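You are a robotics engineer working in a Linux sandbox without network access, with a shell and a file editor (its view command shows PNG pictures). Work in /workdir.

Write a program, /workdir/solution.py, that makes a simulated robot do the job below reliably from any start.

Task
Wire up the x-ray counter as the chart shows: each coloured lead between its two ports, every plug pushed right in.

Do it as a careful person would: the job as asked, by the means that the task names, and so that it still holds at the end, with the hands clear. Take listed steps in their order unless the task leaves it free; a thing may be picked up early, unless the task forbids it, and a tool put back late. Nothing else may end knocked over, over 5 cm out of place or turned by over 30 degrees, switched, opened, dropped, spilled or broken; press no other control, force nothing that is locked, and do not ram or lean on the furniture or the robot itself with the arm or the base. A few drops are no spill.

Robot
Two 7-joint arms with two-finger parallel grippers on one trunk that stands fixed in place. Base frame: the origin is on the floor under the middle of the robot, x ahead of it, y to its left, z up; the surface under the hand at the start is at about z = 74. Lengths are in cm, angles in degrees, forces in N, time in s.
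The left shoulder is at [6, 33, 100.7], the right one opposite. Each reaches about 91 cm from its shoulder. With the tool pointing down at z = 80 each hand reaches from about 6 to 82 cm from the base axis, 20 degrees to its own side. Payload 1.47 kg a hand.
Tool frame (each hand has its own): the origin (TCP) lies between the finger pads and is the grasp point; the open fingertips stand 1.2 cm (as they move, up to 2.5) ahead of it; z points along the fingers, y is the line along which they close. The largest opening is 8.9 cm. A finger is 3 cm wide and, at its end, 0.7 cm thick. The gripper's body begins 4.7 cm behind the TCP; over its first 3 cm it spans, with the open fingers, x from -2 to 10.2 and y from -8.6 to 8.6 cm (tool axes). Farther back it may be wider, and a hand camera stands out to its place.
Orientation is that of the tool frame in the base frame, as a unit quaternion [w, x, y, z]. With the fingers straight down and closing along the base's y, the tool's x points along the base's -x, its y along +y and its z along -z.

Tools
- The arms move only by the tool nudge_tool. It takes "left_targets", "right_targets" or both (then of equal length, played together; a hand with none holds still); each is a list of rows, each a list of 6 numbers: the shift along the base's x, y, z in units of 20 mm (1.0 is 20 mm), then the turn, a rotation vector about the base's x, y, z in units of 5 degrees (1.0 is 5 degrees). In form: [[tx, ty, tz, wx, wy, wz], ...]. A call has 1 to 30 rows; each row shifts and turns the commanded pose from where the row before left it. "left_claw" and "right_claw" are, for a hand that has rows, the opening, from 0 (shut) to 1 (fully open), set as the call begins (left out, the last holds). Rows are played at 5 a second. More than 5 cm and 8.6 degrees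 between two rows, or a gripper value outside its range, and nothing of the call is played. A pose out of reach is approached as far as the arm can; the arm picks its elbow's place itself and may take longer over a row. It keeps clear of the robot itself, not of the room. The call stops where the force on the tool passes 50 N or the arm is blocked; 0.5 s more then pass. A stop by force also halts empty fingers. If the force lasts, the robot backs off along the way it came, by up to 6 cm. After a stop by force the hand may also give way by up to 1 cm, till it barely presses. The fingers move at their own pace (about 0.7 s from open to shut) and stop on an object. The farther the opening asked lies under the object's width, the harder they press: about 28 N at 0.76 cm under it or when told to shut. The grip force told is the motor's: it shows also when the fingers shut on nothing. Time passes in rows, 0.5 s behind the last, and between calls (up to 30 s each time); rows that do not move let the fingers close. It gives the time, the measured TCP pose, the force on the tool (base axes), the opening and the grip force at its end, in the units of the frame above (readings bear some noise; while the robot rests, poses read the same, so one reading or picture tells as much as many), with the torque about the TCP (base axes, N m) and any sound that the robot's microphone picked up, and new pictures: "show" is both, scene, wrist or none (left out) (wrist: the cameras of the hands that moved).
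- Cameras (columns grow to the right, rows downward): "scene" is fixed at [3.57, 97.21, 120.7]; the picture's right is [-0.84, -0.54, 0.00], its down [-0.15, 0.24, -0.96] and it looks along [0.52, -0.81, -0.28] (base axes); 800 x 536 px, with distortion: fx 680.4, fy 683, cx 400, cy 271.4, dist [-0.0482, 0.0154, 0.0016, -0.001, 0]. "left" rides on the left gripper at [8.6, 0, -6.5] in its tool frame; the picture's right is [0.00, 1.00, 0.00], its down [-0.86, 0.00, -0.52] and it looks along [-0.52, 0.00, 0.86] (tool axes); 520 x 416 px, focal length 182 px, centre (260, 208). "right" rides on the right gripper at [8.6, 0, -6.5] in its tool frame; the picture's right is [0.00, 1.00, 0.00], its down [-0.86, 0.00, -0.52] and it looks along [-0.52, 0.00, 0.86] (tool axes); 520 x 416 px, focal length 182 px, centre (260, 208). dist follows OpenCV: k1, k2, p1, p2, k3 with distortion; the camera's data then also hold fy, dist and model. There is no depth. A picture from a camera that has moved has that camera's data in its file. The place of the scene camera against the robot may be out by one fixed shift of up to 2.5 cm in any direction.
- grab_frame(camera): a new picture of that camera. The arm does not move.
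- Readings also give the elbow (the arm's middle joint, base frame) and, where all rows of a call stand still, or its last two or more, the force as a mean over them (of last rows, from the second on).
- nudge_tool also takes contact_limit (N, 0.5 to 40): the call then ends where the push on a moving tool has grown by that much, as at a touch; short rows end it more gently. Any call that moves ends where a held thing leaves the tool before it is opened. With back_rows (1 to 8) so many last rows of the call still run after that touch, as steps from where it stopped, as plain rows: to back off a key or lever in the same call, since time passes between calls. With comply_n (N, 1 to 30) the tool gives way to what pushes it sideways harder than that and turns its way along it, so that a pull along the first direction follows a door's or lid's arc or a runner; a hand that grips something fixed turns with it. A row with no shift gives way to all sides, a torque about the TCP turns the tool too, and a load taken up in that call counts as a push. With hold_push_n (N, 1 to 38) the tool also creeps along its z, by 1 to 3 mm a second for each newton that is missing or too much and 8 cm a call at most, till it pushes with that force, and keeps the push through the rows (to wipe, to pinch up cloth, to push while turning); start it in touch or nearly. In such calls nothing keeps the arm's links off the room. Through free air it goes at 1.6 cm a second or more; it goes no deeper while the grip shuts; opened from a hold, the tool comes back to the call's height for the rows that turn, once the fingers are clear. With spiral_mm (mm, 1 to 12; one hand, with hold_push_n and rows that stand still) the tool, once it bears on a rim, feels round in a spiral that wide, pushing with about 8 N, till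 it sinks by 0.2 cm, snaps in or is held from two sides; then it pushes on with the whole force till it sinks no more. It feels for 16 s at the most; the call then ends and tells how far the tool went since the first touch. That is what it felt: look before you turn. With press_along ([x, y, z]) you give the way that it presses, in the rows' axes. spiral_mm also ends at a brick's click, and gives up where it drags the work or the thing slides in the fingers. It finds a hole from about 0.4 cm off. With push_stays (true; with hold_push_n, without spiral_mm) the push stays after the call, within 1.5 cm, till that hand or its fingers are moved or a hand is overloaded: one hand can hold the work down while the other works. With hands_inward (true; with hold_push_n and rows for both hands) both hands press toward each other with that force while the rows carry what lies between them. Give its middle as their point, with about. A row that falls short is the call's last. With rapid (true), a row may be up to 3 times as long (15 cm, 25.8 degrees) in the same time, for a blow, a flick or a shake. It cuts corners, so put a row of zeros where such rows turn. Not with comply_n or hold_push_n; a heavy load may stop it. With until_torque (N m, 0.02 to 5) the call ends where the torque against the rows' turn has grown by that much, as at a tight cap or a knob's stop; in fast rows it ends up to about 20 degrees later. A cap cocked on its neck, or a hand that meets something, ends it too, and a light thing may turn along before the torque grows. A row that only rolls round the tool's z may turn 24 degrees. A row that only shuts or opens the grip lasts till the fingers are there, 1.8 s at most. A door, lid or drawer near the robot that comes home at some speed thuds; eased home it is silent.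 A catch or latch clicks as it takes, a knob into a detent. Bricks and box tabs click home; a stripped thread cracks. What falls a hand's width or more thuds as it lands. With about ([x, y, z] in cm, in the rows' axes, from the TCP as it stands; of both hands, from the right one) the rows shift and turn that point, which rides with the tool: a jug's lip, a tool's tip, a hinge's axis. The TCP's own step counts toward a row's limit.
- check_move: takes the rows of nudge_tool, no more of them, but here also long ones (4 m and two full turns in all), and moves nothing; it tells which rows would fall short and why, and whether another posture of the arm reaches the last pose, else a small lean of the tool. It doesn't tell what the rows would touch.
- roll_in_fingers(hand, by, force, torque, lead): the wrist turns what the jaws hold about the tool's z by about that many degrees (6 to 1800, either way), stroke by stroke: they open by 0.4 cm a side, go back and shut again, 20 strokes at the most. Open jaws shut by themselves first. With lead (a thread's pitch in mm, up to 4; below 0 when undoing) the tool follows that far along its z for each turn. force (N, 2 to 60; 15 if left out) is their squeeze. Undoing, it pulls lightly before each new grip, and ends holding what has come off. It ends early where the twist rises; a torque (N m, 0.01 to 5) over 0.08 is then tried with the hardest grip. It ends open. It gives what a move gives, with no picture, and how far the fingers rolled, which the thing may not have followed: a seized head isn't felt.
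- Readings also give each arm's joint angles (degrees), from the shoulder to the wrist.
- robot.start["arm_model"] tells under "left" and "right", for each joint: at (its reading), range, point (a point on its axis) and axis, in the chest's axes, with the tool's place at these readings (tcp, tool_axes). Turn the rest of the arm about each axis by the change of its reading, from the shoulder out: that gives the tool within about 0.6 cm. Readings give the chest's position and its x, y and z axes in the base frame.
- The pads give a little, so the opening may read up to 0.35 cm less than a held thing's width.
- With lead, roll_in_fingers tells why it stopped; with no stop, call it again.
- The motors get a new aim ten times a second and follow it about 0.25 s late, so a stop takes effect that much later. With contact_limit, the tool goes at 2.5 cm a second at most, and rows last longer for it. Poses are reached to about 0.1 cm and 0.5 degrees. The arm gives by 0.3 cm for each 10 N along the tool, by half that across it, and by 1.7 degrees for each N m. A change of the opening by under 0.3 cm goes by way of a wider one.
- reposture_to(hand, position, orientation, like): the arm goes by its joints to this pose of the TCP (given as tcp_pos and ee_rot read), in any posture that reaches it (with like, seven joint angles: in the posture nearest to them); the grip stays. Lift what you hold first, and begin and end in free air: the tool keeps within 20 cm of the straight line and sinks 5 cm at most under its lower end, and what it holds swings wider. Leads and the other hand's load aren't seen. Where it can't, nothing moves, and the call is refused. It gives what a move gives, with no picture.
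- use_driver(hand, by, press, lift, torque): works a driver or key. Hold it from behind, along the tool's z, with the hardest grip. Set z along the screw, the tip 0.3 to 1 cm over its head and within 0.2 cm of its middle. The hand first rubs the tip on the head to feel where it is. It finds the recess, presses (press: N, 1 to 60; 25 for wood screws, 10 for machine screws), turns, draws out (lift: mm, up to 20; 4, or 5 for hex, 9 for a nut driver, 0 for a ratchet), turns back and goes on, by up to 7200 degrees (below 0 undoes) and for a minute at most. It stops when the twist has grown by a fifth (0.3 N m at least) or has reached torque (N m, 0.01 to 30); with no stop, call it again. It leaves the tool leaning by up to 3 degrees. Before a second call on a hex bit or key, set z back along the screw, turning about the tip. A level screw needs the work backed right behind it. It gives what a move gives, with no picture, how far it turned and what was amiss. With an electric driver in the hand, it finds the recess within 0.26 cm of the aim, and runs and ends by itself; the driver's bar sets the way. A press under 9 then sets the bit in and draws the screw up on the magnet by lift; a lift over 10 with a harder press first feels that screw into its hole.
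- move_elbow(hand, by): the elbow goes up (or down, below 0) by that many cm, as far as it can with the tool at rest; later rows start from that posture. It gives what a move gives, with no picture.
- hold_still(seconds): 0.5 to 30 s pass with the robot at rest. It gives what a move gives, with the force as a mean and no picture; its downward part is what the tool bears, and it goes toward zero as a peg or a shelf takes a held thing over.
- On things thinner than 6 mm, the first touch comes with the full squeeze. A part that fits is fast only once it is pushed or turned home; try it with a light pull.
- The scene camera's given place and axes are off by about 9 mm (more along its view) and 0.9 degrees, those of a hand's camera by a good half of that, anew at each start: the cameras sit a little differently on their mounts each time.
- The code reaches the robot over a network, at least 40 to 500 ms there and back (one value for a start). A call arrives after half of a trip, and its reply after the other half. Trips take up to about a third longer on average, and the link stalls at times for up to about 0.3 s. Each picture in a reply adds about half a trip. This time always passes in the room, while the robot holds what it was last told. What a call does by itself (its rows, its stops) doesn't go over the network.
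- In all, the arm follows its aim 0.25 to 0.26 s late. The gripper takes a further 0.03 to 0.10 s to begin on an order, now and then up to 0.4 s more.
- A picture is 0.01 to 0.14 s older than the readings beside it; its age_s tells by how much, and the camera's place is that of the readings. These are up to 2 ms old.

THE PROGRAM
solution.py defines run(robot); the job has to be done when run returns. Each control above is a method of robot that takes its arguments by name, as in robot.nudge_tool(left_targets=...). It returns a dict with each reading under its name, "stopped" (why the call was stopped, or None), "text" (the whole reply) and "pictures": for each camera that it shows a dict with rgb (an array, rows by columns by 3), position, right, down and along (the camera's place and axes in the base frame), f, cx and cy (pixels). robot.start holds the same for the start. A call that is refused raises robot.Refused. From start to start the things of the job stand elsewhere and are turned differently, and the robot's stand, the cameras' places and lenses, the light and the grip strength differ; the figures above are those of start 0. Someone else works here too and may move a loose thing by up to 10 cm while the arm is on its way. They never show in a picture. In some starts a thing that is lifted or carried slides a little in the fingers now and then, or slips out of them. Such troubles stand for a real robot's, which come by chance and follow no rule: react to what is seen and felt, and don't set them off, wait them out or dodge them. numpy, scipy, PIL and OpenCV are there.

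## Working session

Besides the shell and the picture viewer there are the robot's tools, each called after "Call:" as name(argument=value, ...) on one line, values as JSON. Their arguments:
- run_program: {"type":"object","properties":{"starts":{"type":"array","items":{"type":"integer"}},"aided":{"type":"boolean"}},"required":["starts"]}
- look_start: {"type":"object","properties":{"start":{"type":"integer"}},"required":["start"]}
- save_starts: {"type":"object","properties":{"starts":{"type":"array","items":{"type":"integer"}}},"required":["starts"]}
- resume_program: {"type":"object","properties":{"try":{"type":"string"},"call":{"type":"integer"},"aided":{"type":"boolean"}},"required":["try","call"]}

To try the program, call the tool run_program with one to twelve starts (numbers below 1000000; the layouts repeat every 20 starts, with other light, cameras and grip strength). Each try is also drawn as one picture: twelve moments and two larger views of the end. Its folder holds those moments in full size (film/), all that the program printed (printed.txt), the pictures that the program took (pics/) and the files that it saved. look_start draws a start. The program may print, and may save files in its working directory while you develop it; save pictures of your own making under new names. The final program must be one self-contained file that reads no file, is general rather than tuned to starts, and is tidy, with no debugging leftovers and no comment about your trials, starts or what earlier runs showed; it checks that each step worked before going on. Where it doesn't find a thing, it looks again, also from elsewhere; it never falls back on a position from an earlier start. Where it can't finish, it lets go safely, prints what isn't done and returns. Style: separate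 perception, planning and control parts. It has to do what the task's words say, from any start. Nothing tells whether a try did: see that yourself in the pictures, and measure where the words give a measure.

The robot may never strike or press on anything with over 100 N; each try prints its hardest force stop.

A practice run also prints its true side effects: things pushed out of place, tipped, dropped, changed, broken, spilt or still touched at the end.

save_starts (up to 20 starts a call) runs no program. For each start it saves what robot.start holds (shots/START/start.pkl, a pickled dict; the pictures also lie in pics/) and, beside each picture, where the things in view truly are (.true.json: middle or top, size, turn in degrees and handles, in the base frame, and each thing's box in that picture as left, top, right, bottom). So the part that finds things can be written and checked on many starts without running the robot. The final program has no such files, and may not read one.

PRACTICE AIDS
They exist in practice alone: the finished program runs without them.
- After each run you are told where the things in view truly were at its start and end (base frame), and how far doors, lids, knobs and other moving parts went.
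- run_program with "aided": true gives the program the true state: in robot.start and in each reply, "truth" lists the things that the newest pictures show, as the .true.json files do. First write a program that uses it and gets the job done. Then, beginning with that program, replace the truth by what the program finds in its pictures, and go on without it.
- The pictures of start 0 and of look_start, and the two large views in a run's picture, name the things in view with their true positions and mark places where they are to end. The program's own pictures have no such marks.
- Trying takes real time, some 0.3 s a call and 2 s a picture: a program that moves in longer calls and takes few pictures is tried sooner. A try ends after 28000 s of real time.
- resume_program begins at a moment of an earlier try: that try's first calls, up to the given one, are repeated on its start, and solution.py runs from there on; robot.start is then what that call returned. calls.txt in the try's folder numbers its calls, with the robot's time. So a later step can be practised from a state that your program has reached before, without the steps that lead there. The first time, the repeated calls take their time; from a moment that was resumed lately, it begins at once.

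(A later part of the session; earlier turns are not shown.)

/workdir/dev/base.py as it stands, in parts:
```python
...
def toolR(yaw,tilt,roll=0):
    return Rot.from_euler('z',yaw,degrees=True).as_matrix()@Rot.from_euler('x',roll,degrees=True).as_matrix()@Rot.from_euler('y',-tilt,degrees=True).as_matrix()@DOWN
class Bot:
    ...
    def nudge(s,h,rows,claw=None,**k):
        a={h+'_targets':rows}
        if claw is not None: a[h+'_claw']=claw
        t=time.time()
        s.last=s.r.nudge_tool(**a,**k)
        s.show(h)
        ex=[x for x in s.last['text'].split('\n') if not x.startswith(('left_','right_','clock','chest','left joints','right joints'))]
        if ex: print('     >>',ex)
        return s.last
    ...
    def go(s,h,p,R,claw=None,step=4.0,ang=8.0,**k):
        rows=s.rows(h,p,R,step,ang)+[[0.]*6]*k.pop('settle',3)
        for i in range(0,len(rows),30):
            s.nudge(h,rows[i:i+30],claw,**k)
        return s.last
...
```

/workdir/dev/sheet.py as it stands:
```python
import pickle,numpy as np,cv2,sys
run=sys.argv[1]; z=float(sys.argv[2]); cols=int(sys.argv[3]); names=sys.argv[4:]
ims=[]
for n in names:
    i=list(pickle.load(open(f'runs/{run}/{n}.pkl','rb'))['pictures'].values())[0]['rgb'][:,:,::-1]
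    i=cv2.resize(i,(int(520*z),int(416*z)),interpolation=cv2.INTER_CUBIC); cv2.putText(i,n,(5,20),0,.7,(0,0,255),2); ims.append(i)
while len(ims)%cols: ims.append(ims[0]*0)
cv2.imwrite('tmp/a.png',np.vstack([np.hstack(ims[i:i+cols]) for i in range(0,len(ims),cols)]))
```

```bash
cd /workdir && cat > dev/e6.py <<'E'
def run(robot):
    b=Bot(robot)
    t0=time.time()
    T=robot.start['truth']
    cr=[t for t in T if t['name']=='module crate'][0]
    g=sorted([t for t in T if t['name']=='green plug'],key=lambda t:t['centre'][1])
    v=np.array(g[1]['centre'][:2])-np.array(g[0]['centre'][:2])
    yaw=np.degrees(np.arctan2(-v[0],v[1])); Z=Rot.from_euler('z',yaw,degrees=True).as_matrix()
    O=np.array([*cr['centre'][:2],74.8])+Z@[-6.4,0,0]
    m=np.array([8.6,0,-6.5])
    def view(bT,yaw,e,roll,r):
        R=toolR(yaw,90-e-26,roll)
        d=R@np.array([-np.sin(np.radians(26)),0,np.cos(np.radians(26))])
        c=np.array([0,bT,5])-r*d
        return O+Z@(c-R@m),Z@R
    def shot(H,p,R,name,claw=None):
        b.go(H,p,R,claw=claw,step=4.5,ang=8.4,settle=2,show='wrist')
        pickle.dump(b.last,open(name+'.pkl','wb'))
    b.go('right',[33,-36,106],toolR(0,0),claw=0.3)
    for H,s,bT in [('left',1,13),('right',-1,0)]:
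        for i,v in enumerate([(bT,0,42,0,28),(bT,-15*s,25,20*s,20),(bT,30*s,30,-20*s,21),(bT,0,56,0,25)]):
            shot(H,*view(*v),f'{H}{i}',claw=0.3)
        if s==1:
            shot(H,O+Z@[-5,30,28],Z@toolR(0,42),'chart')
        bb=26 if s==1 else -12
        shot(H,O+Z@[-11,bb+3*s,14],Z@toolR(90*s,-10),f'{H}4')
        shot(H,O+Z@[-13.5,(23.3 if s==1 else -11.3),7],Z@toolR(90*s,18),f'{H}5')
        shot(H,O+Z@[-13.5,(23.3 if s==1 else -11.3),3.8],Z@toolR(90*s,18),f'{H}6')
        b.go(H,O+Z@[-13.5,(23.3 if s==1 else -11.3),14],Z@toolR(90*s,10))
        if s==1: b.go(H,[33,36,106],toolR(30,0))
    pickle.dump((O,yaw),open('rig.pkl','wb'))
    print('real',time.time()-t0)
E
sed -e 's/^        s.show(h)$/        if s.last["stopped"]: s.show(h)/' dev/base.py | cat - dev/e6.py > solution.py
```

```text
(no output)
```

Call:
run_program(starts=[2,4,13,18], aided=true)

```text
start 2: the program ran to its end; ended at 42 s after 19 calls; force stops 0; side effects: none; picture: runs/007_start2/film.png
truly, at the start (base frame, cm): red lead middle [34.7, 9.0, 75.1]; red plug middle [34.7, 30.3, 75.5], turned 0.0 degrees; red plug middle [34.7, -12.3, 75.5], turned 0.0 degrees; green lead middle [27.3, 2.0, 75.1]; green plug middle [27.3, 31.8, 75.5], turned 1.0 degrees; green plug middle [27.3, -27.8, 75.5], turned 0.0 degrees; blue lead middle [38.4, -4.0, 75.1]; blue plug middle [38.4, 14.3, 75.5], turned 0.0 degrees; blue plug middle [38.4, -22.3, 75.5], turned 0.0 degrees; yellow lead middle [31.0, -1.0, 75.1]; yellow plug middle [31.0, 17.3, 75.5], turned 180.0 degrees; yellow plug middle [31.0, -19.3, 75.5], turned 0.0 degrees; point detector middle [51.5, 23.0, 80.1], turned -90.0 degrees; module crate middle [50.9, -7.0, 82.8], turned -90.0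 degrees; counter board middle [41.5, 2.0, 75.4], turned -90.0 degrees
truly, at the end (base frame, cm): red lead middle [34.7, 9.0, 75.1]; red plug middle [34.7, 30.3, 75.5], turned 0.0 degrees; red plug middle [34.7, -12.3, 75.5], turned 0.0 degrees; green lead middle [27.3, 2.0, 75.1]; green plug middle [27.3, 31.8, 75.5], turned 1.0 degrees; green plug middle [27.3, -27.8, 75.5], turned 0.0 degrees; blue lead middle [38.4, -4.0, 75.1]; blue plug middle [38.4, 14.3, 75.5], turned 0.0 degrees; blue plug middle [38.4, -22.3, 75.5], turned 0.0 degrees; yellow lead middle [31.0, -1.0, 75.1]; yellow plug middle [31.0, 17.3, 75.5], turned 180.0 degrees; yellow plug middle [31.0, -19.3, 75.5], turned 0.0 degrees; module crate middle [50.9, -7.0, 82.8], turned -90.0 degrees; counter board middle [41.5, 2.0, 75.4], turned -90.0 degrees; point detector middle [51.5, 23.0, 80.1], turned -90.0 degrees
 right t 2.4 p [34.38, -26.67, 109.64] F [-0.2, 0.7, -0.1] M [0.01, 0.0, 0.0] w 2.65 0.1 q [ 0.  0. -0.]
     >> ['the right forearm leant on something, up to 34 N', 'hardest press of base, trunk or arm so far: 33 N', 'stops so far: 1', 'stopped in row 5 (right hand): the arm was blocked (forearm on something outside); the commanded pose is now the measured one']
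     >> ['hardest press of base, trunk or arm so far: 33 N', 'stops so far: 1']
     >> ['hardest press of base, trunk or arm so far: 33 N', 'stops so far: 1']
     >> ['hardest press of base, trunk or arm so far: 33 N', 'stops so far: 1']
     >> ['hardest press of base, trunk or arm so far: 33 N', 'stops so far: 1']
     >> ['hardest press of base, trunk or arm so far: 33 N', 'stops so far: 1']
     >> ['hardest press of base, trunk or arm so far: 33 N', 'stops so far: 1']
     >> ['hardest press of base, trunk or arm so far: 33 N', 'stops so far: 1']
     >> ['hardest press of base, trunk or arm so far: 33 N', 'stops so far: 1']
     >> ['hardest press of base, trunk or arm so far: 33 N', 'stops so far: 1']
     >> ['hardest press of base, trunk or arm so far: 33 N', 'stops so far: 1']
     >> ['hardest press of base, trunk or arm so far: 33 N', 'stops so far: 1']
     >> ['hardest press of base, trunk or arm so far: 33 N', 'stops so far: 1']
     >> ['hardest press of base, trunk or arm so far: 33 N', 'stops so far: 1']
     >> ['hardest press of base, trunk or arm so far: 33 N', 'stops so far: 1']
     >> ['hardest press of base, trunk or arm so far: 33 N', 'stops so far: 1']
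     >> ['hardest press of base, trunk or arm so far: 33 N', 'stops so far: 1']
     >> ['hardest press of base, trunk or arm so far: 33 N', 'stops so far: 1']
     >> ['hardest press of base, trunk or arm so far: 33 N', 'stops so far: 1']
real 49.51697373390198

start 4: the program ran to its end; ended at 43 s after 19 calls; force stops 0; side effects: none; picture: runs/007_start4/film.png
truly, at the start (base frame, cm): red lead middle [44.7, 4.0, 75.1]; red plug middle [44.7, 25.3, 75.5], turned 0.0 degrees; red plug middle [44.7, -17.3, 75.5], turned 0.0 degrees; green lead middle [37.3, -3.0, 75.1]; green plug middle [37.3, 26.8, 75.5], turned 1.0 degrees; green plug middle [37.3, -32.8, 75.5], turned 0.0 degrees; blue lead middle [48.4, -9.0, 75.1]; blue plug middle [48.4, 9.3, 75.5], turned 0.0 degrees; blue plug middle [48.4, -27.3, 75.5], turned 0.0 degrees; yellow lead middle [41.0, -6.0, 75.1]; yellow plug middle [41.0, 12.3, 75.5], turned 180.0 degrees; yellow plug middle [41.0, -24.3, 75.5], turned 0.0 degrees; point detector middle [61.5, 18.0, 80.1], turned -90.0 degrees; counter board middle [51.5, -3.0, 75.4], turned -90.0 degrees; module crate middle [60.9, -12.0, 82.8], turned -90.0 degrees
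truly, at the end (base frame, cm): red lead middle [44.7, 4.0, 75.1]; red plug middle [44.7, 25.3, 75.5], turned 0.0 degrees; red plug middle [44.7, -17.3, 75.5], turned 0.0 degrees; green lead middle [37.3, -3.0, 75.1]; green plug middle [37.3, 26.8, 75.5], turned 1.0 degrees; green plug middle [37.3, -32.8, 75.5], turned 0.0 degrees; blue lead middle [48.4, -9.0, 75.1]; blue plug middle [48.4, 9.3, 75.5], turned 0.0 degrees; blue plug middle [48.4, -27.3, 75.5], turned 0.0 degrees; yellow lead middle [41.0, -6.0, 75.1]; yellow plug middle [41.0, 12.3, 75.5], turned 180.0 degrees; yellow plug middle [41.0, -24.3, 75.5], turned 0.0 degrees; module crate middle [60.9, -12.0, 82.8], turned -90.0 degrees; counter board middle [51.5, -3.0, 75.4], turned -90.0 degrees; point detector middle [61.5, 18.0, 80.1], turned -90.0 degrees
real 52.04632496833801

start 13: the program ran to its end; ended at 45 s after 19 calls; force stops 0; side effects: none; picture: runs/007_start13/film.png
truly, at the start (base frame, cm): red lead middle [39.7, 4.0, 75.1]; red plug middle [39.7, 25.3, 75.5], turned 0.0 degrees; red plug middle [39.7, -17.3, 75.5], turned 0.0 degrees; green lead middle [32.3, -3.0, 75.1]; green plug middle [32.3, 26.8, 75.5], turned 1.0 degrees; green plug middle [32.3, -32.8, 75.5], turned 0.0 degrees; blue lead middle [43.4, -9.0, 75.1]; blue plug middle [43.4, 9.3, 75.5], turned 0.0 degrees; blue plug middle [43.4, -27.3, 75.5], turned 0.0 degrees; yellow lead middle [36.0, -6.0, 75.1]; yellow plug middle [36.0, 12.3, 75.5], turned 180.0 degrees; yellow plug middle [36.0, -24.3, 75.5], turned 0.0 degrees; point detector middle [56.5, 18.0, 80.1], turned -90.0 degrees; module crate middle [55.9, -12.0, 82.8], turned -90.0 degrees; counter board middle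 [46.5, -3.0, 75.4], turned -90.0 degrees
truly, at the end (base frame, cm): red lead middle [39.7, 4.0, 75.1]; red plug middle [39.7, 25.3, 75.5], turned 0.0 degrees; red plug middle [39.7, -17.3, 75.5], turned 0.0 degrees; green lead middle [32.3, -3.0, 75.1]; green plug middle [32.3, 26.8, 75.5], turned 1.0 degrees; green plug middle [32.3, -32.8, 75.5], turned 0.0 degrees; blue lead middle [43.4, -9.0, 75.1]; blue plug middle [43.4, 9.3, 75.5], turned 0.0 degrees; blue plug middle [43.4, -27.3, 75.5], turned 0.0 degrees; yellow lead middle [36.0, -6.0, 75.1]; yellow plug middle [36.0, 12.3, 75.5], turned 180.0 degrees; yellow plug middle [36.0, -24.3, 75.5], turned 0.0 degrees; module crate middle [55.9, -12.0, 82.8], turned -90.0 degrees; counter board middle [46.5, -3.0, 75.4], turned -90.0 degrees; point detector middle [56.5, 18.0, 80.1], turned -90.0 degrees
real 51.438066244125366

start 18: the program ran to its end; ended at 45 s after 19 calls; force stops 0; side effects: none; picture: runs/007_start18/film.png
truly, at the start (base frame, cm): red lead middle [34.7, 4.0, 75.1]; red plug middle [34.7, 25.3, 75.5], turned 0.0 degrees; red plug middle [34.7, -17.3, 75.5], turned 0.0 degrees; green lead middle [27.3, -3.0, 75.1]; green plug middle [27.3, 26.8, 75.5], turned 1.0 degrees; green plug middle [27.3, -32.8, 75.5], turned 0.0 degrees; blue lead middle [38.4, -9.0, 75.1]; blue plug middle [38.4, 9.3, 75.5], turned 0.0 degrees; blue plug middle [38.4, -27.3, 75.5], turned 0.0 degrees; yellow lead middle [31.0, -6.0, 75.1]; yellow plug middle [31.0, 12.3, 75.5], turned 180.0 degrees; yellow plug middle [31.0, -24.3, 75.5], turned 0.0 degrees; point detector middle [51.5, 18.0, 80.1], turned -90.0 degrees; module crate middle [50.9, -12.0, 82.8],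 turned -90.0 degrees; counter board middle [41.5, -3.0, 75.4], turned -90.0 degrees
truly, at the end (base frame, cm): red lead middle [34.7, 4.0, 75.1]; red plug middle [34.7, 25.3, 75.5], turned 0.0 degrees; red plug middle [34.7, -17.3, 75.5], turned 0.0 degrees; green lead middle [27.3, -3.0, 75.1]; green plug middle [27.3, 26.8, 75.5], turned 1.0 degrees; green plug middle [27.3, -32.8, 75.5], turned 0.0 degrees; blue lead middle [38.4, -9.0, 75.1]; blue plug middle [38.4, 9.3, 75.5], turned 0.0 degrees; blue plug middle [38.4, -27.3, 75.5], turned 0.0 degrees; yellow lead middle [31.0, -6.0, 75.1]; yellow plug middle [31.0, 12.3, 75.5], turned 180.0 degrees; yellow plug middle [31.0, -24.3, 75.5], turned 0.0 degrees; module crate middle [50.9, -12.0, 82.8], turned -90.0 degrees; counter board middle [41.5, -3.0, 75.4], turned -90.0 degrees; point detector middle [51.5, 18.0, 80.1], turned -90.0 degrees
 right t 2.4 p [33.79, -34.43, 107.17] F [-0.4, -0.2, 0.5] M [-0.01, 0.0, 0.02] w 2.68 0.0 q [ 0.1 -0.1  0. ]
     >> ['the right forearm leant on something, up to 37 N', 'hardest press of base, trunk or arm so far: 33 N', 'stops so far: 1', 'stopped in row 5 (right hand): the arm was blocked; the commanded pose is now the measured one']
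     >> ['hardest press of base, trunk or arm so far: 33 N', 'stops so far: 1']
     >> ['hardest press of base, trunk or arm so far: 33 N', 'stops so far: 1']
     >> ['hardest press of base, trunk or arm so far: 33 N', 'stops so far: 1']
     >> ['hardest press of base, trunk or arm so far: 33 N', 'stops so far: 1']
     >> ['hardest press of base, trunk or arm so far: 33 N', 'stops so far: 1']
     >> ['hardest press of base, trunk or arm so far: 33 N', 'stops so far: 1']
     >> ['hardest press of base, trunk or arm so far: 33 N', 'stops so far: 1']
     >> ['hardest press of base, trunk or arm so far: 33 N', 'stops so far: 1']
     >> ['hardest press of base, trunk or arm so far: 33 N', 'stops so far: 1']
     >> ['hardest press of base, trunk or arm so far: 33 N', 'stops so far: 1']
     >> ['hardest press of base, trunk or arm so far: 33 N', 'stops so far: 1']
     >> ['hardest press of base, trunk or arm so far: 33 N', 'stops so far: 1']
     >> ['hardest press of base, trunk or arm so far: 33 N', 'stops so far: 1']
     >> ['hardest press of base, trunk or arm so far: 33 N', 'stops so far: 1']
     >> ['hardest press of base, trunk or arm so far: 33 N', 'stops so far: 1']
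     >> ['hardest press of base, trunk or arm so far: 33 N', 'stops so far: 1']
     >> ['hardest press of base, trunk or arm so far: 33 N', 'stops so far: 1']
     >> ['hardest press of base, trunk or arm so far: 33 N', 'stops so far: 1']
real 51.90218901634216
```

```bash
cd /workdir; ls runs; python3 dev/sheet.py 009_start13 0.9 4 left0 left1 left2 left3 chart left4 left5 left6 right0 right1 right4 right5
```

```text
002_start3
003_start3
004_start3
005_start14
006_start3
007_start13
007_start18
007_start2
007_start4Traceback (most recent call last):
  File "/workdir/dev/sheet.py", line 5, in <module>
    i=list(pickle.load(open(f'runs/{run}/{n}.pkl','rb'))['pictures'].values())[0]['rgb'][:,:,::-1]
                       ~~~~^^^^^^^^^^^^^^^^^^^^^^^^^^^^
FileNotFoundError: [Errno 2] No such file or directory: 'runs/009_start13/left0.pkl'
```

View /workdir/tmp/a.png

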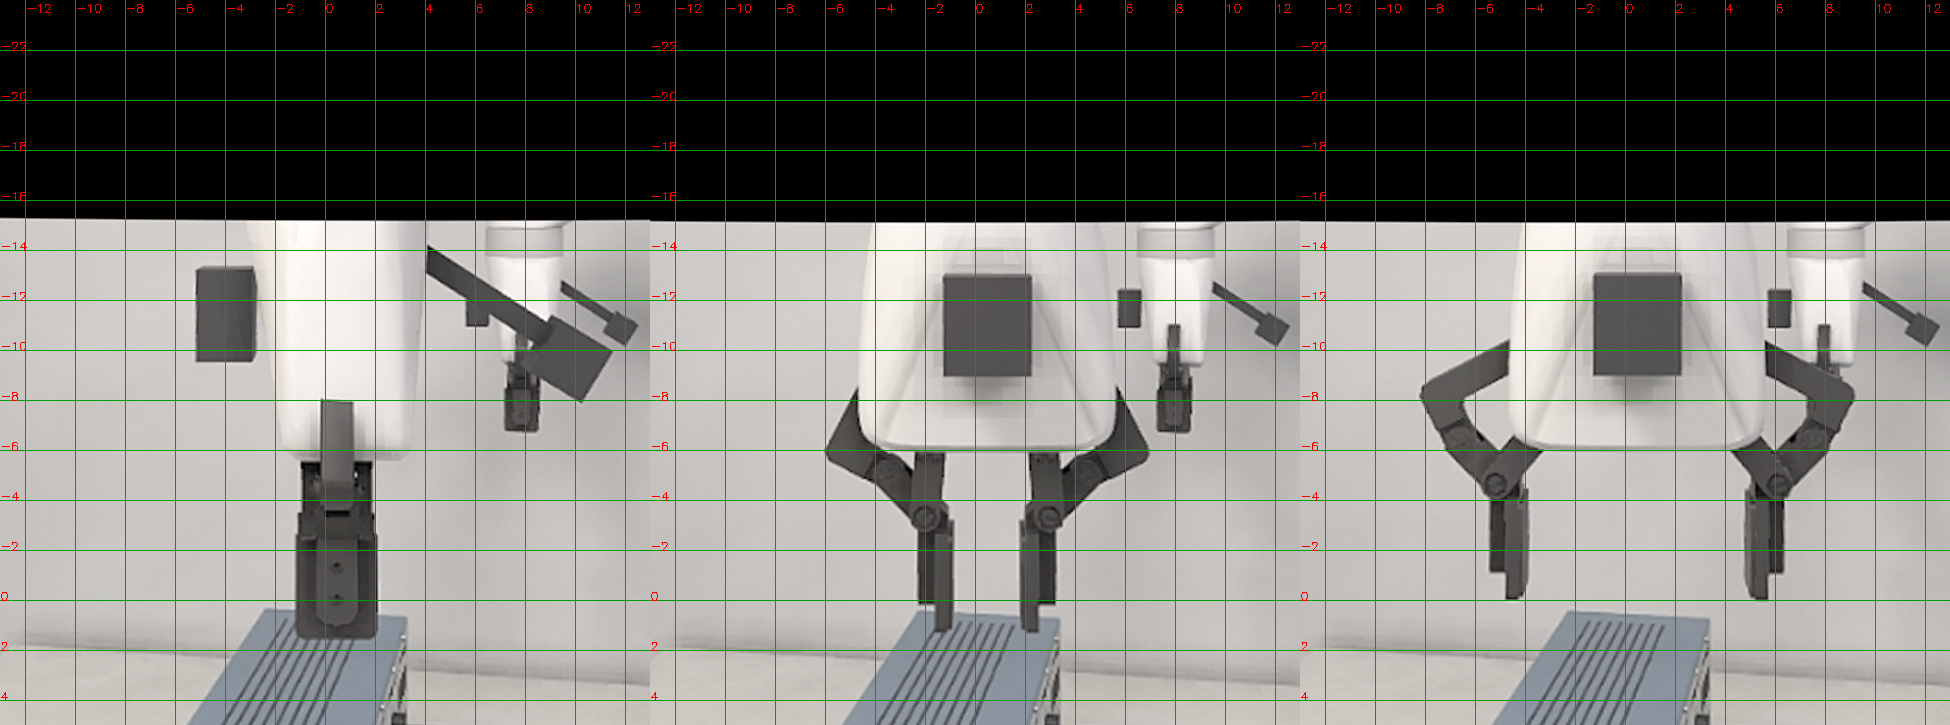

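```bash
cd /workdir; python3 - <<'E'
import pickle,numpy as np,cv2,glob
for s in [2,4,13,18]:
    d=pickle.load(open(f'runs/007_start{s}/left0.pkl','rb'))
    print(s,d['right_tcp_pos'],d['right_joint angles'],d['right_elbow'])
    for n in ['right0','right1','right2','right3','right4','right5','right6']:
        d=pickle.load(open(f'runs/007_start{s}/{n}.pkl','rb'))
        print('   ',n,d['right_tcp_pos'],d['right_joint angles'],d['right_elbow'])
    print('  L',d['left_tcp_pos'],d['left_elbow'])
print(sorted(glob.glob('runs/007_start2/film/*')))
E
python3 dev/sheet.py 007_start13 0.9 4 left0 left1 left2 left3 chart left4 left5 left6 right0 right1 right4 right5
```

```text
2 [34.39, -26.68, 109.63] [57.6, -43.5, -28.2, 126.6, -19.1, 93.0, -144.8] [-0.71, -48.47, 124.74]
    right0 [33.87, -6.81, 96.01] [60.2, -26.5, -8.7, 147.9, -29.0, 48.0, -110.4] [2.49, -40.76, 128.94]
    right1 [36.77, -6.02, 87.65] [52.1, -9.7, 2.2, 151.5, -71.3, 39.2, -89.1] [5.8, -32.67, 130.56]
    right2 [36.55, -6.52, 89.32] [48.0, -15.5, 2.3, 153.9, -64.0, 33.1, -40.9] [3.97, -34.77, 130.25]
    right3 [39.84, -6.94, 95.18] [63.7, -12.4, -22.6, 133.3, -13.0, 52.7, -131.4] [7.11, -35.3, 130.5]
    right4 [33.56, -21.9, 88.82] [39.7, -34.2, -24.7, 160.6, -5.5, 47.7, -68.0] [-2.15, -42.71, 127.56]
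    right5 [31.18, -18.24, 81.62] [41.6, -9.2, -2.7, 153.9, -19.2, 48.8, -36.4] [6.56, -32.88, 130.67]
    right6 [30.77, -18.66, 78.55] [40.7, -4.5, -2.7, 155.9, -21.5, 42.3, -34.0] [8.68, -31.36, 130.46]
  L [32.63, 36.01, 106.19] [-5.02, 52.52, 120.54]
4 [33.19, -35.66, 106.15] [55.7, -56.9, -35.9, 133.7, -29.6, 96.5, -149.5] [-4.03, -53.12, 120.15]
    right0 [43.89, -12.25, 95.56] [70.3, -22.1, -35.8, 142.3, -37.7, 43.0, -120.5] [6.48, -40.57, 129.57]
    right1 [46.67, -11.15, 87.98] [62.8, -4.4, -28.4, 145.4, -84.2, 29.4, -93.9] [9.36, -32.08, 130.18]
    right2 [46.45, -11.2, 89.17] [59.5, -7.6, -28.1, 146.2, -75.7, 24.9, -46.6] [8.62, -33.72, 130.61]
    right3 [49.91, -12.02, 95.27] [77.1, -1.5, -49.8, 122.5, -6.2, 51.3, -149.4] [10.62, -31.09, 130.02]
    right4 [43.46, -27.2, 88.79] [56.1, -18.4, -51.3, 143.8, -5.6, 47.0, -80.4] [6.23, -40.45, 129.22]
    right5 [40.8, -23.05, 81.83] [58.0, 0.2, -34.2, 143.8, -23.4, 45.8, -47.9] [10.92, -30.78, 129.94]
    right6 [41.04, -23.38, 78.58] [56.7, 6.7, -34.0, 144.4, -20.3, 39.1, -50.6] [12.72, -27.97, 129.36]
  L [33.09, 35.84, 106.1] [-8.68, 43.83, 124.48]
13 [33.02, -36.01, 106.05] [54.5, -56.9, -35.7, 134.1, -29.5, 96.3, -150.5] [-4.6, -52.87, 120.49]
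    right0 [39.1, -12.14, 95.54] [65.5, -29.1, -26.3, 148.7, -37.6, 46.1, -116.1] [3.9, -43.25, 128.44]
    right1 [41.67, -10.93, 88.2] [57.4, -11.7, -16.4, 152.5, -81.3, 34.7, -92.2] [6.77, -34.53, 130.45]
    right2 [41.34, -11.21, 89.21] [56.5, -15.8, -19.2, 153.9, -75.1, 30.0, -43.1] [5.83, -36.68, 130.01]
    right3 [44.94, -11.98, 95.2] [76.6, -12.5, -44.5, 130.6, -16.0, 52.8, -138.6] [9.15, -36.25, 130.59]
    right4 [38.45, -26.98, 88.83] [47.6, -29.0, -42.8, 152.6, -12.2, 48.9, -73.8] [1.17, -43.24, 128.24]
    right5 [35.97, -23.25, 81.79] [49.2, -8.0, -22.6, 152.1, -26.7, 47.0, -42.6] [7.92, -33.89, 130.39]
    right6 [36.03, -23.34, 78.61] [48.6, -1.8, -23.0, 153.0, -27.1, 39.9, -41.6] [10.11, -31.61, 129.95]
  L [33.06, 36.08, 106.15] [-8.85, 41.54, 125.22]
18 [33.78, -34.45, 107.18] [63.6, -58.1, -37.4, 130.9, -31.6, 99.6, -144.2] [-1.55, -54.68, 119.42]
    right0 [34.08, -11.79, 95.42] [71.9, -37.4, -25.0, 153.4, -40.4, 53.3, -107.8] [3.92, -46.89, 127.06]
    right1 [36.57, -11.13, 88.29] [67.1, -20.5, -18.5, 159.6, -77.9, 41.7, -91.0] [5.38, -38.57, 129.75]
    right2 [36.41, -11.38, 89.24] [61.9, -24.5, -17.3, 160.5, -71.3, 36.8, -41.6] [3.74, -40.28, 129.58]
    right3 [40.03, -11.98, 95.21] [83.5, -25.1, -45.6, 137.9, -27.8, 56.7, -125.7] [8.63, -41.99, 128.79]
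    right4 [33.56, -26.96, 88.87] [46.5, -43.5, -42.1, 160.6, -22.1, 54.2, -64.2] [-3.51, -48.22, 124.53]
    right5 [31.04, -23.38, 81.76] [52.5, -17.0, -22.5, 159.8, -29.0, 49.6, -37.0] [5.16, -37.47, 129.95]
    right6 [30.91, -23.3, 78.68] [52.2, -10.4, -23.0, 161.0, -29.9, 41.9, -35.3] [7.11, -34.65, 130.48]
  L [32.79, 36.33, 105.62] [-8.42, 45.25, 123.99]
['runs/007_start2/film/00_0s.png', 'runs/007_start2/film/01_6s.png', 'runs/007_start2/film/02_6s.png', 'runs/007_start2/film/03_13s.png', 'runs/007_start2/film/04_19s.png', 'runs/007_start2/film/05_19s.png', 'runs/007_start2/film/06_25s.png', 'runs/007_start2/film/07_25s.png', 'runs/007_start2/film/08_32s.png', 'runs/007_start2/film/09_37s.png', 'runs/007_start2/film/10_37s.png', 'runs/007_start2/film/11_42s.png']
```

View /workdir/tmp/a.png

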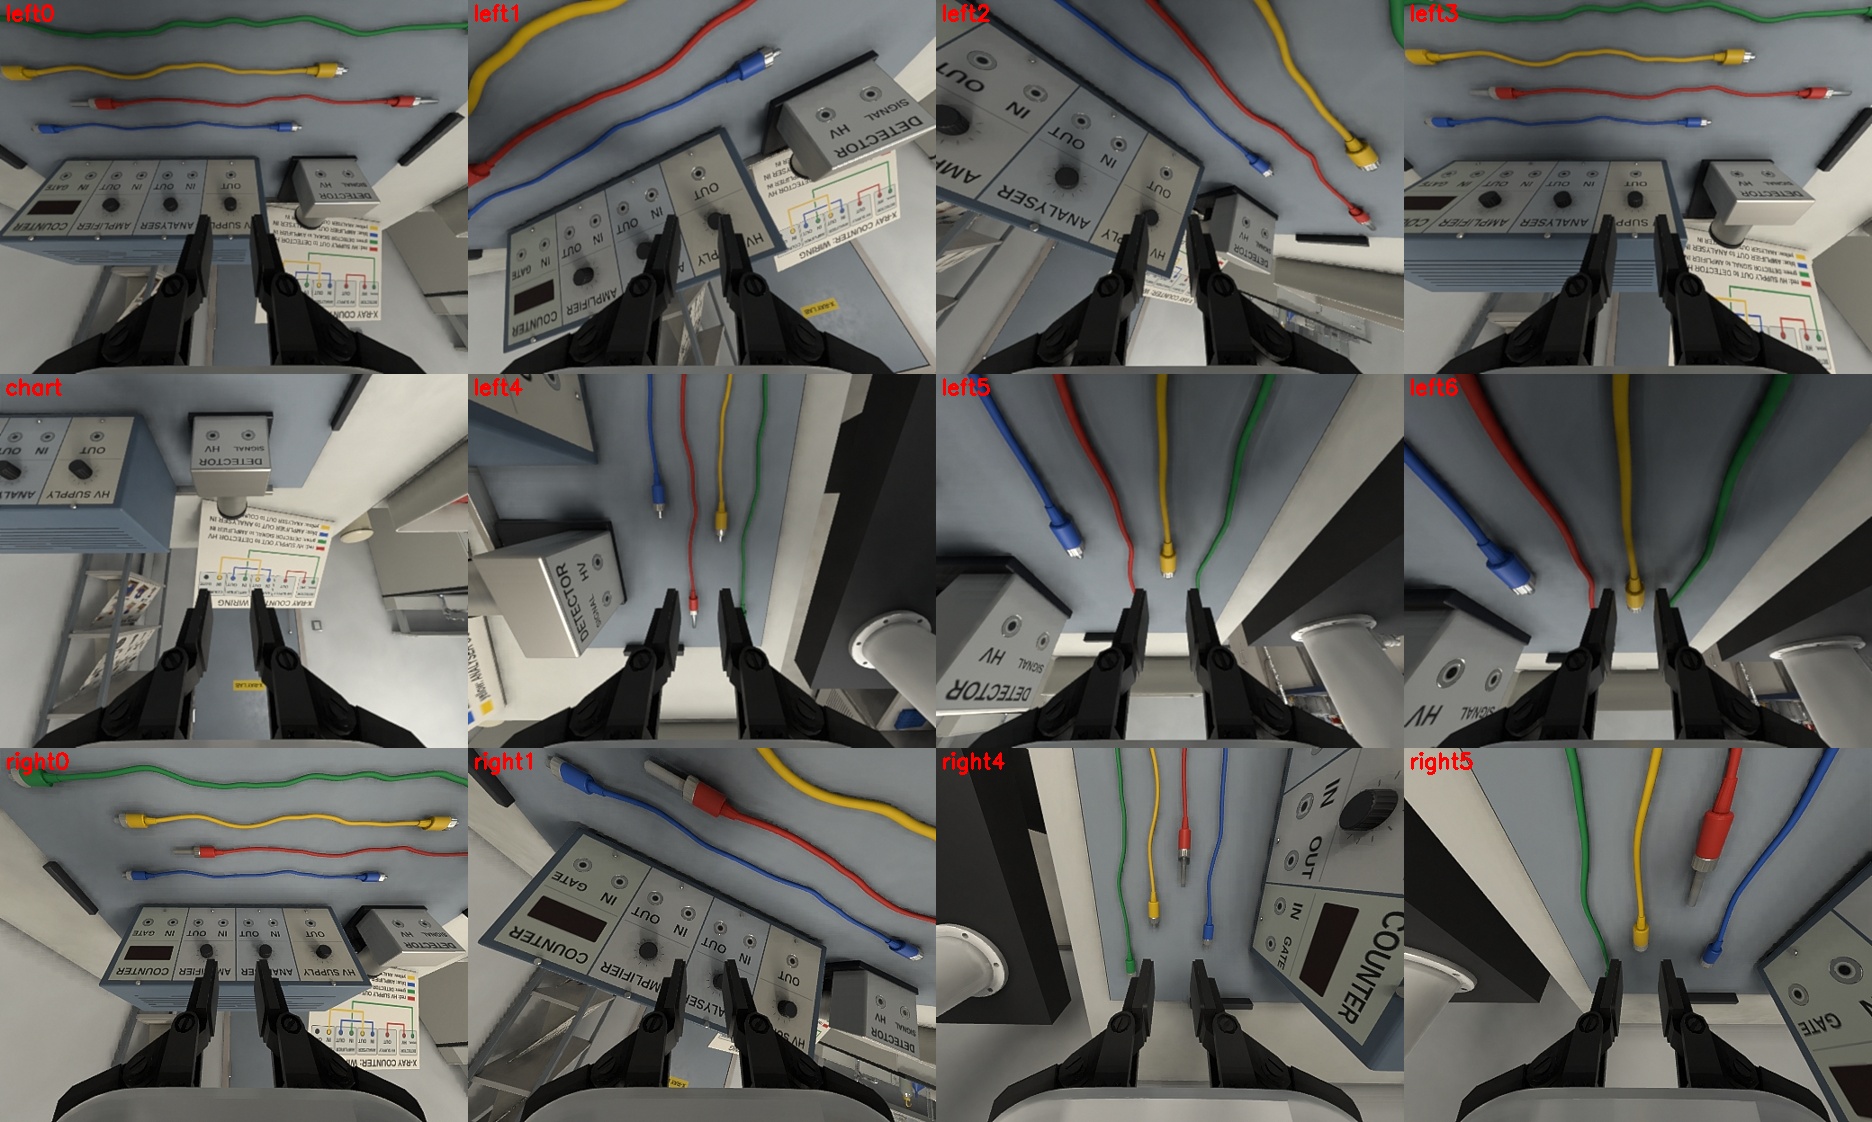

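View /workdir/runs/007_start2/film.png

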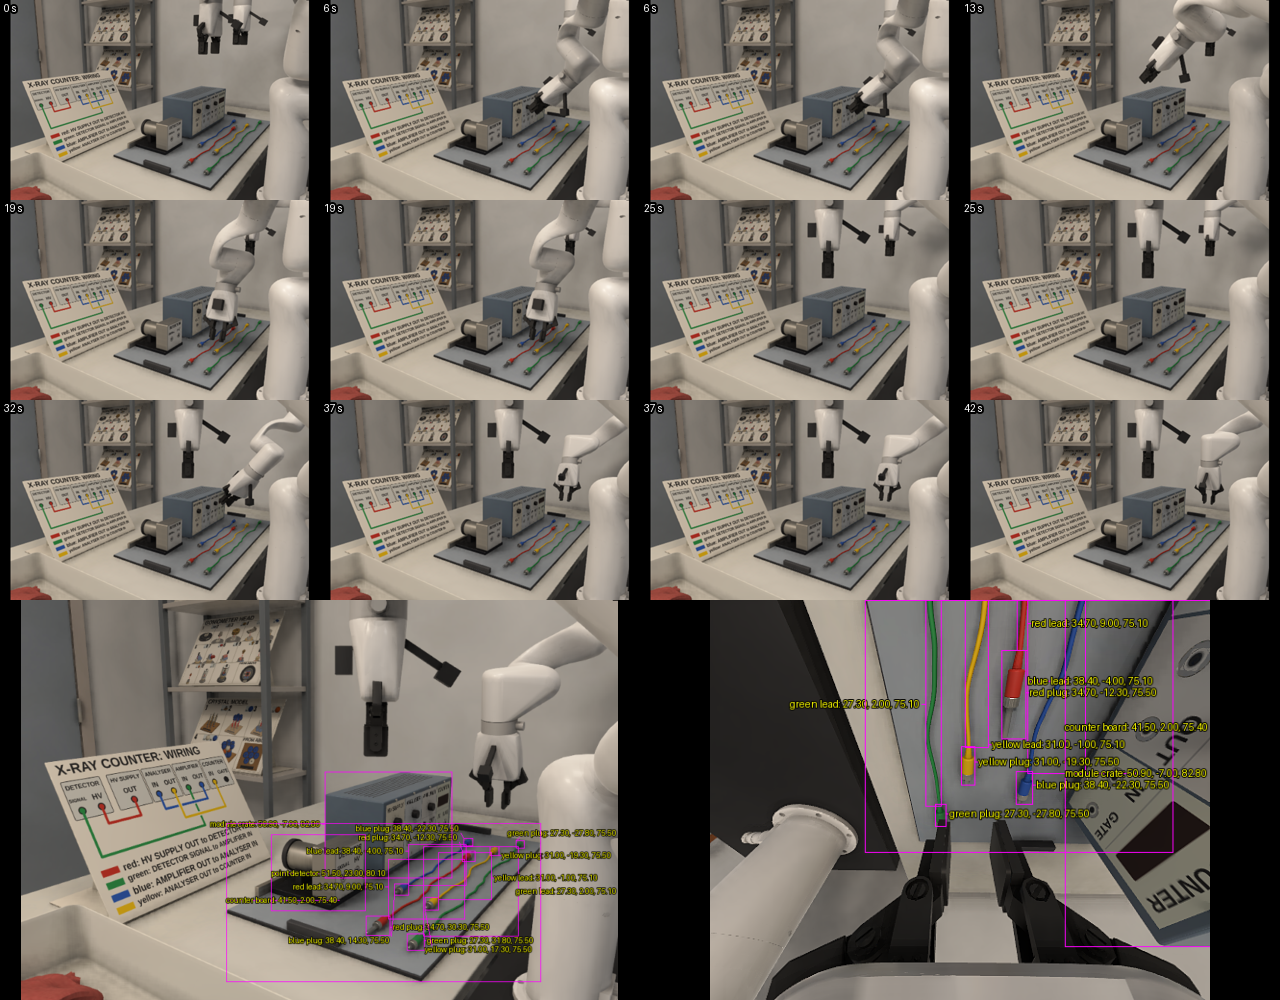

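```bash
cd /workdir; cat > tmp/w.py <<'E'
import pickle,numpy as np,cv2,json
ims=[]
for s in [2,9,5,18,16,7]:
    d=pickle.load(open(f'shots/{s}/start.pkl','rb'))
    p=d['pictures']['right']
    C=np.array([p['right'],p['down'],p['along']]).T
    row=[]
    for z in [74,0]:
        y,x=np.meshgrid(np.arange(0,-100,-1/3),np.arange(100,-20,-1/3))
        P=np.stack([x,y,x*0+z],-1); q=(P-p['position'])@C
        uv=(q[...,:2]/q[...,2:]*p['f']+[259.5,207.5]).astype(np.float32)
        im=cv2.remap(p['rgb'][:,:,::-1],uv[...,0],uv[...,1],cv2.INTER_LINEAR)
        for k in range(0,100,10): cv2.line(im,(k*3,0),(k*3,400),(0,0,255),1); cv2.putText(im,str(k),(k*3,10),0,.35,(0,255,0))
        cv2.putText(im,f'{s} z{z}',(5,40),0,.6,(0,255,255))
        row.append(im)
    ims.append(np.vstack(row))
cv2.imwrite('tmp/a.png',np.hstack(ims))
for s in range(20):
    d=pickle.load(open(f'shots/{s}/start.pkl','rb'))
    cr=[t for c in ['scene','left','right'] for t in json.load(open(f'shots/{s}/pics/000_{c}.true.json'))['things'] if t['name']=='module crate'][0]
    print(s,round(cr['centre'][0]-9.4,1),round(cr['centre'][1]+9,1),d['right_elbow'],d['right_joint angles'],d['right_tcp_pos'])
E
python3 tmp/w.py
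```

```text
0 46.6 1.7 [2.71, -41.61, 128.84] [57.4, -27.8, -20.4, 119.5, -9.4, 86.8, -140.3] [35.82, -15.81, 109.97]
1 45.8 1.5 [4.53, -44.27, 128.14] [69.5, -31.1, -27.3, 109.6, -13.9, 98.3, -136.4] [34.91, -17.74, 115.91]
2 41.5 2.0 [4.65, -43.11, 128.67] [69.0, -28.8, -27.5, 112.4, -12.9, 93.5, -136.4] [35.76, -15.96, 113.58]
3 46.5 2.0 [3.29, -40.53, 129.37] [56.9, -24.3, -19.4, 118.9, -7.9, 84.2, -140.1] [36.62, -13.87, 108.93]
4 51.5 -3.0 [5.07, -42.59, 128.84] [69.7, -27.6, -27.5, 107.8, -12.4, 96.9, -136.7] [35.75, -15.96, 115.8]
5 46.5 7.0 [5.76, -36.37, 130.15] [56.6, -16.1, -17.7, 97.0, -4.9, 98.4, -141.1] [37.33, -11.81, 118.17]
6 41.5 2.0 [2.79, -40.87, 129.08] [56.5, -26.2, -19.2, 114.2, -8.3, 90.6, -141.0] [35.93, -15.58, 112.54]
7 43.6 2.0 [4.25, -38.66, 130.14] [56.5, -20.6, -18.2, 115.4, -6.3, 84.3, -139.9] [37.29, -11.95, 109.45]
8 46.0 2.0 [4.81, -43.84, 128.34] [69.9, -30.0, -27.3, 106.0, -13.5, 100.9, -136.8] [34.85, -17.82, 117.61]
9 51.0 11.4 [5.42, -34.85, 130.69] [48.1, -13.5, -9.7, 100.5, -2.3, 92.8, -141.4] [38.03, -9.35, 115.13]
10 41.5 2.0 [4.56, -38.45, 130.01] [58.3, -20.6, -19.4, 106.1, -6.7, 93.3, -140.4] [36.92, -13.02, 114.88]
11 51.3 1.3 [2.32, -42.17, 128.86] [56.9, -28.6, -20.2, 119.6, -9.5, 87.5, -140.6] [35.61, -16.35, 110.28]
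12 41.5 2.0 [3.16, -41.42, 129.25] [58.2, -26.2, -20.7, 119.1, -9.0, 85.7, -139.9] [36.24, -14.81, 109.53]
13 46.5 -3.0 [1.37, -47.71, 126.19] [63.9, -39.9, -24.2, 117.5, -15.5, 99.5, -137.7] [32.37, -22.05, 114.6]
14 41.4 1.5 [5.12, -38.82, 129.76] [60.8, -20.1, -21.2, 101.3, -7.2, 97.5, -140.2] [36.77, -13.51, 117.29]
15 41.5 2.0 [5.28, -40.42, 129.5] [65.8, -23.3, -24.9, 102.8, -9.7, 98.4, -138.7] [36.25, -14.8, 117.36]
16 51.0 6.5 [4.74, -37.02, 130.08] [53.6, -17.5, -15.0, 109.1, -4.5, 87.9, -140.6] [37.66, -10.76, 111.94]
17 46.5 7.0 [6.1, -32.75, 130.3] [35.0, -9.6, 1.9, 90.4, 0.3, 99.2, -143.1] [38.22, -8.53, 118.9]
18 41.5 -3.0 [5.26, -51.15, 124.29] [76.9, -45.1, -38.7, 114.8, -26.9, 101.8, -138.6] [37.24, -27.47, 113.4]
19 46.5 7.0 [4.69, -36.09, 130.2] [49.3, -15.9, -11.0, 110.5, -3.0, 85.2, -141.0] [37.95, -9.66, 110.45]
```

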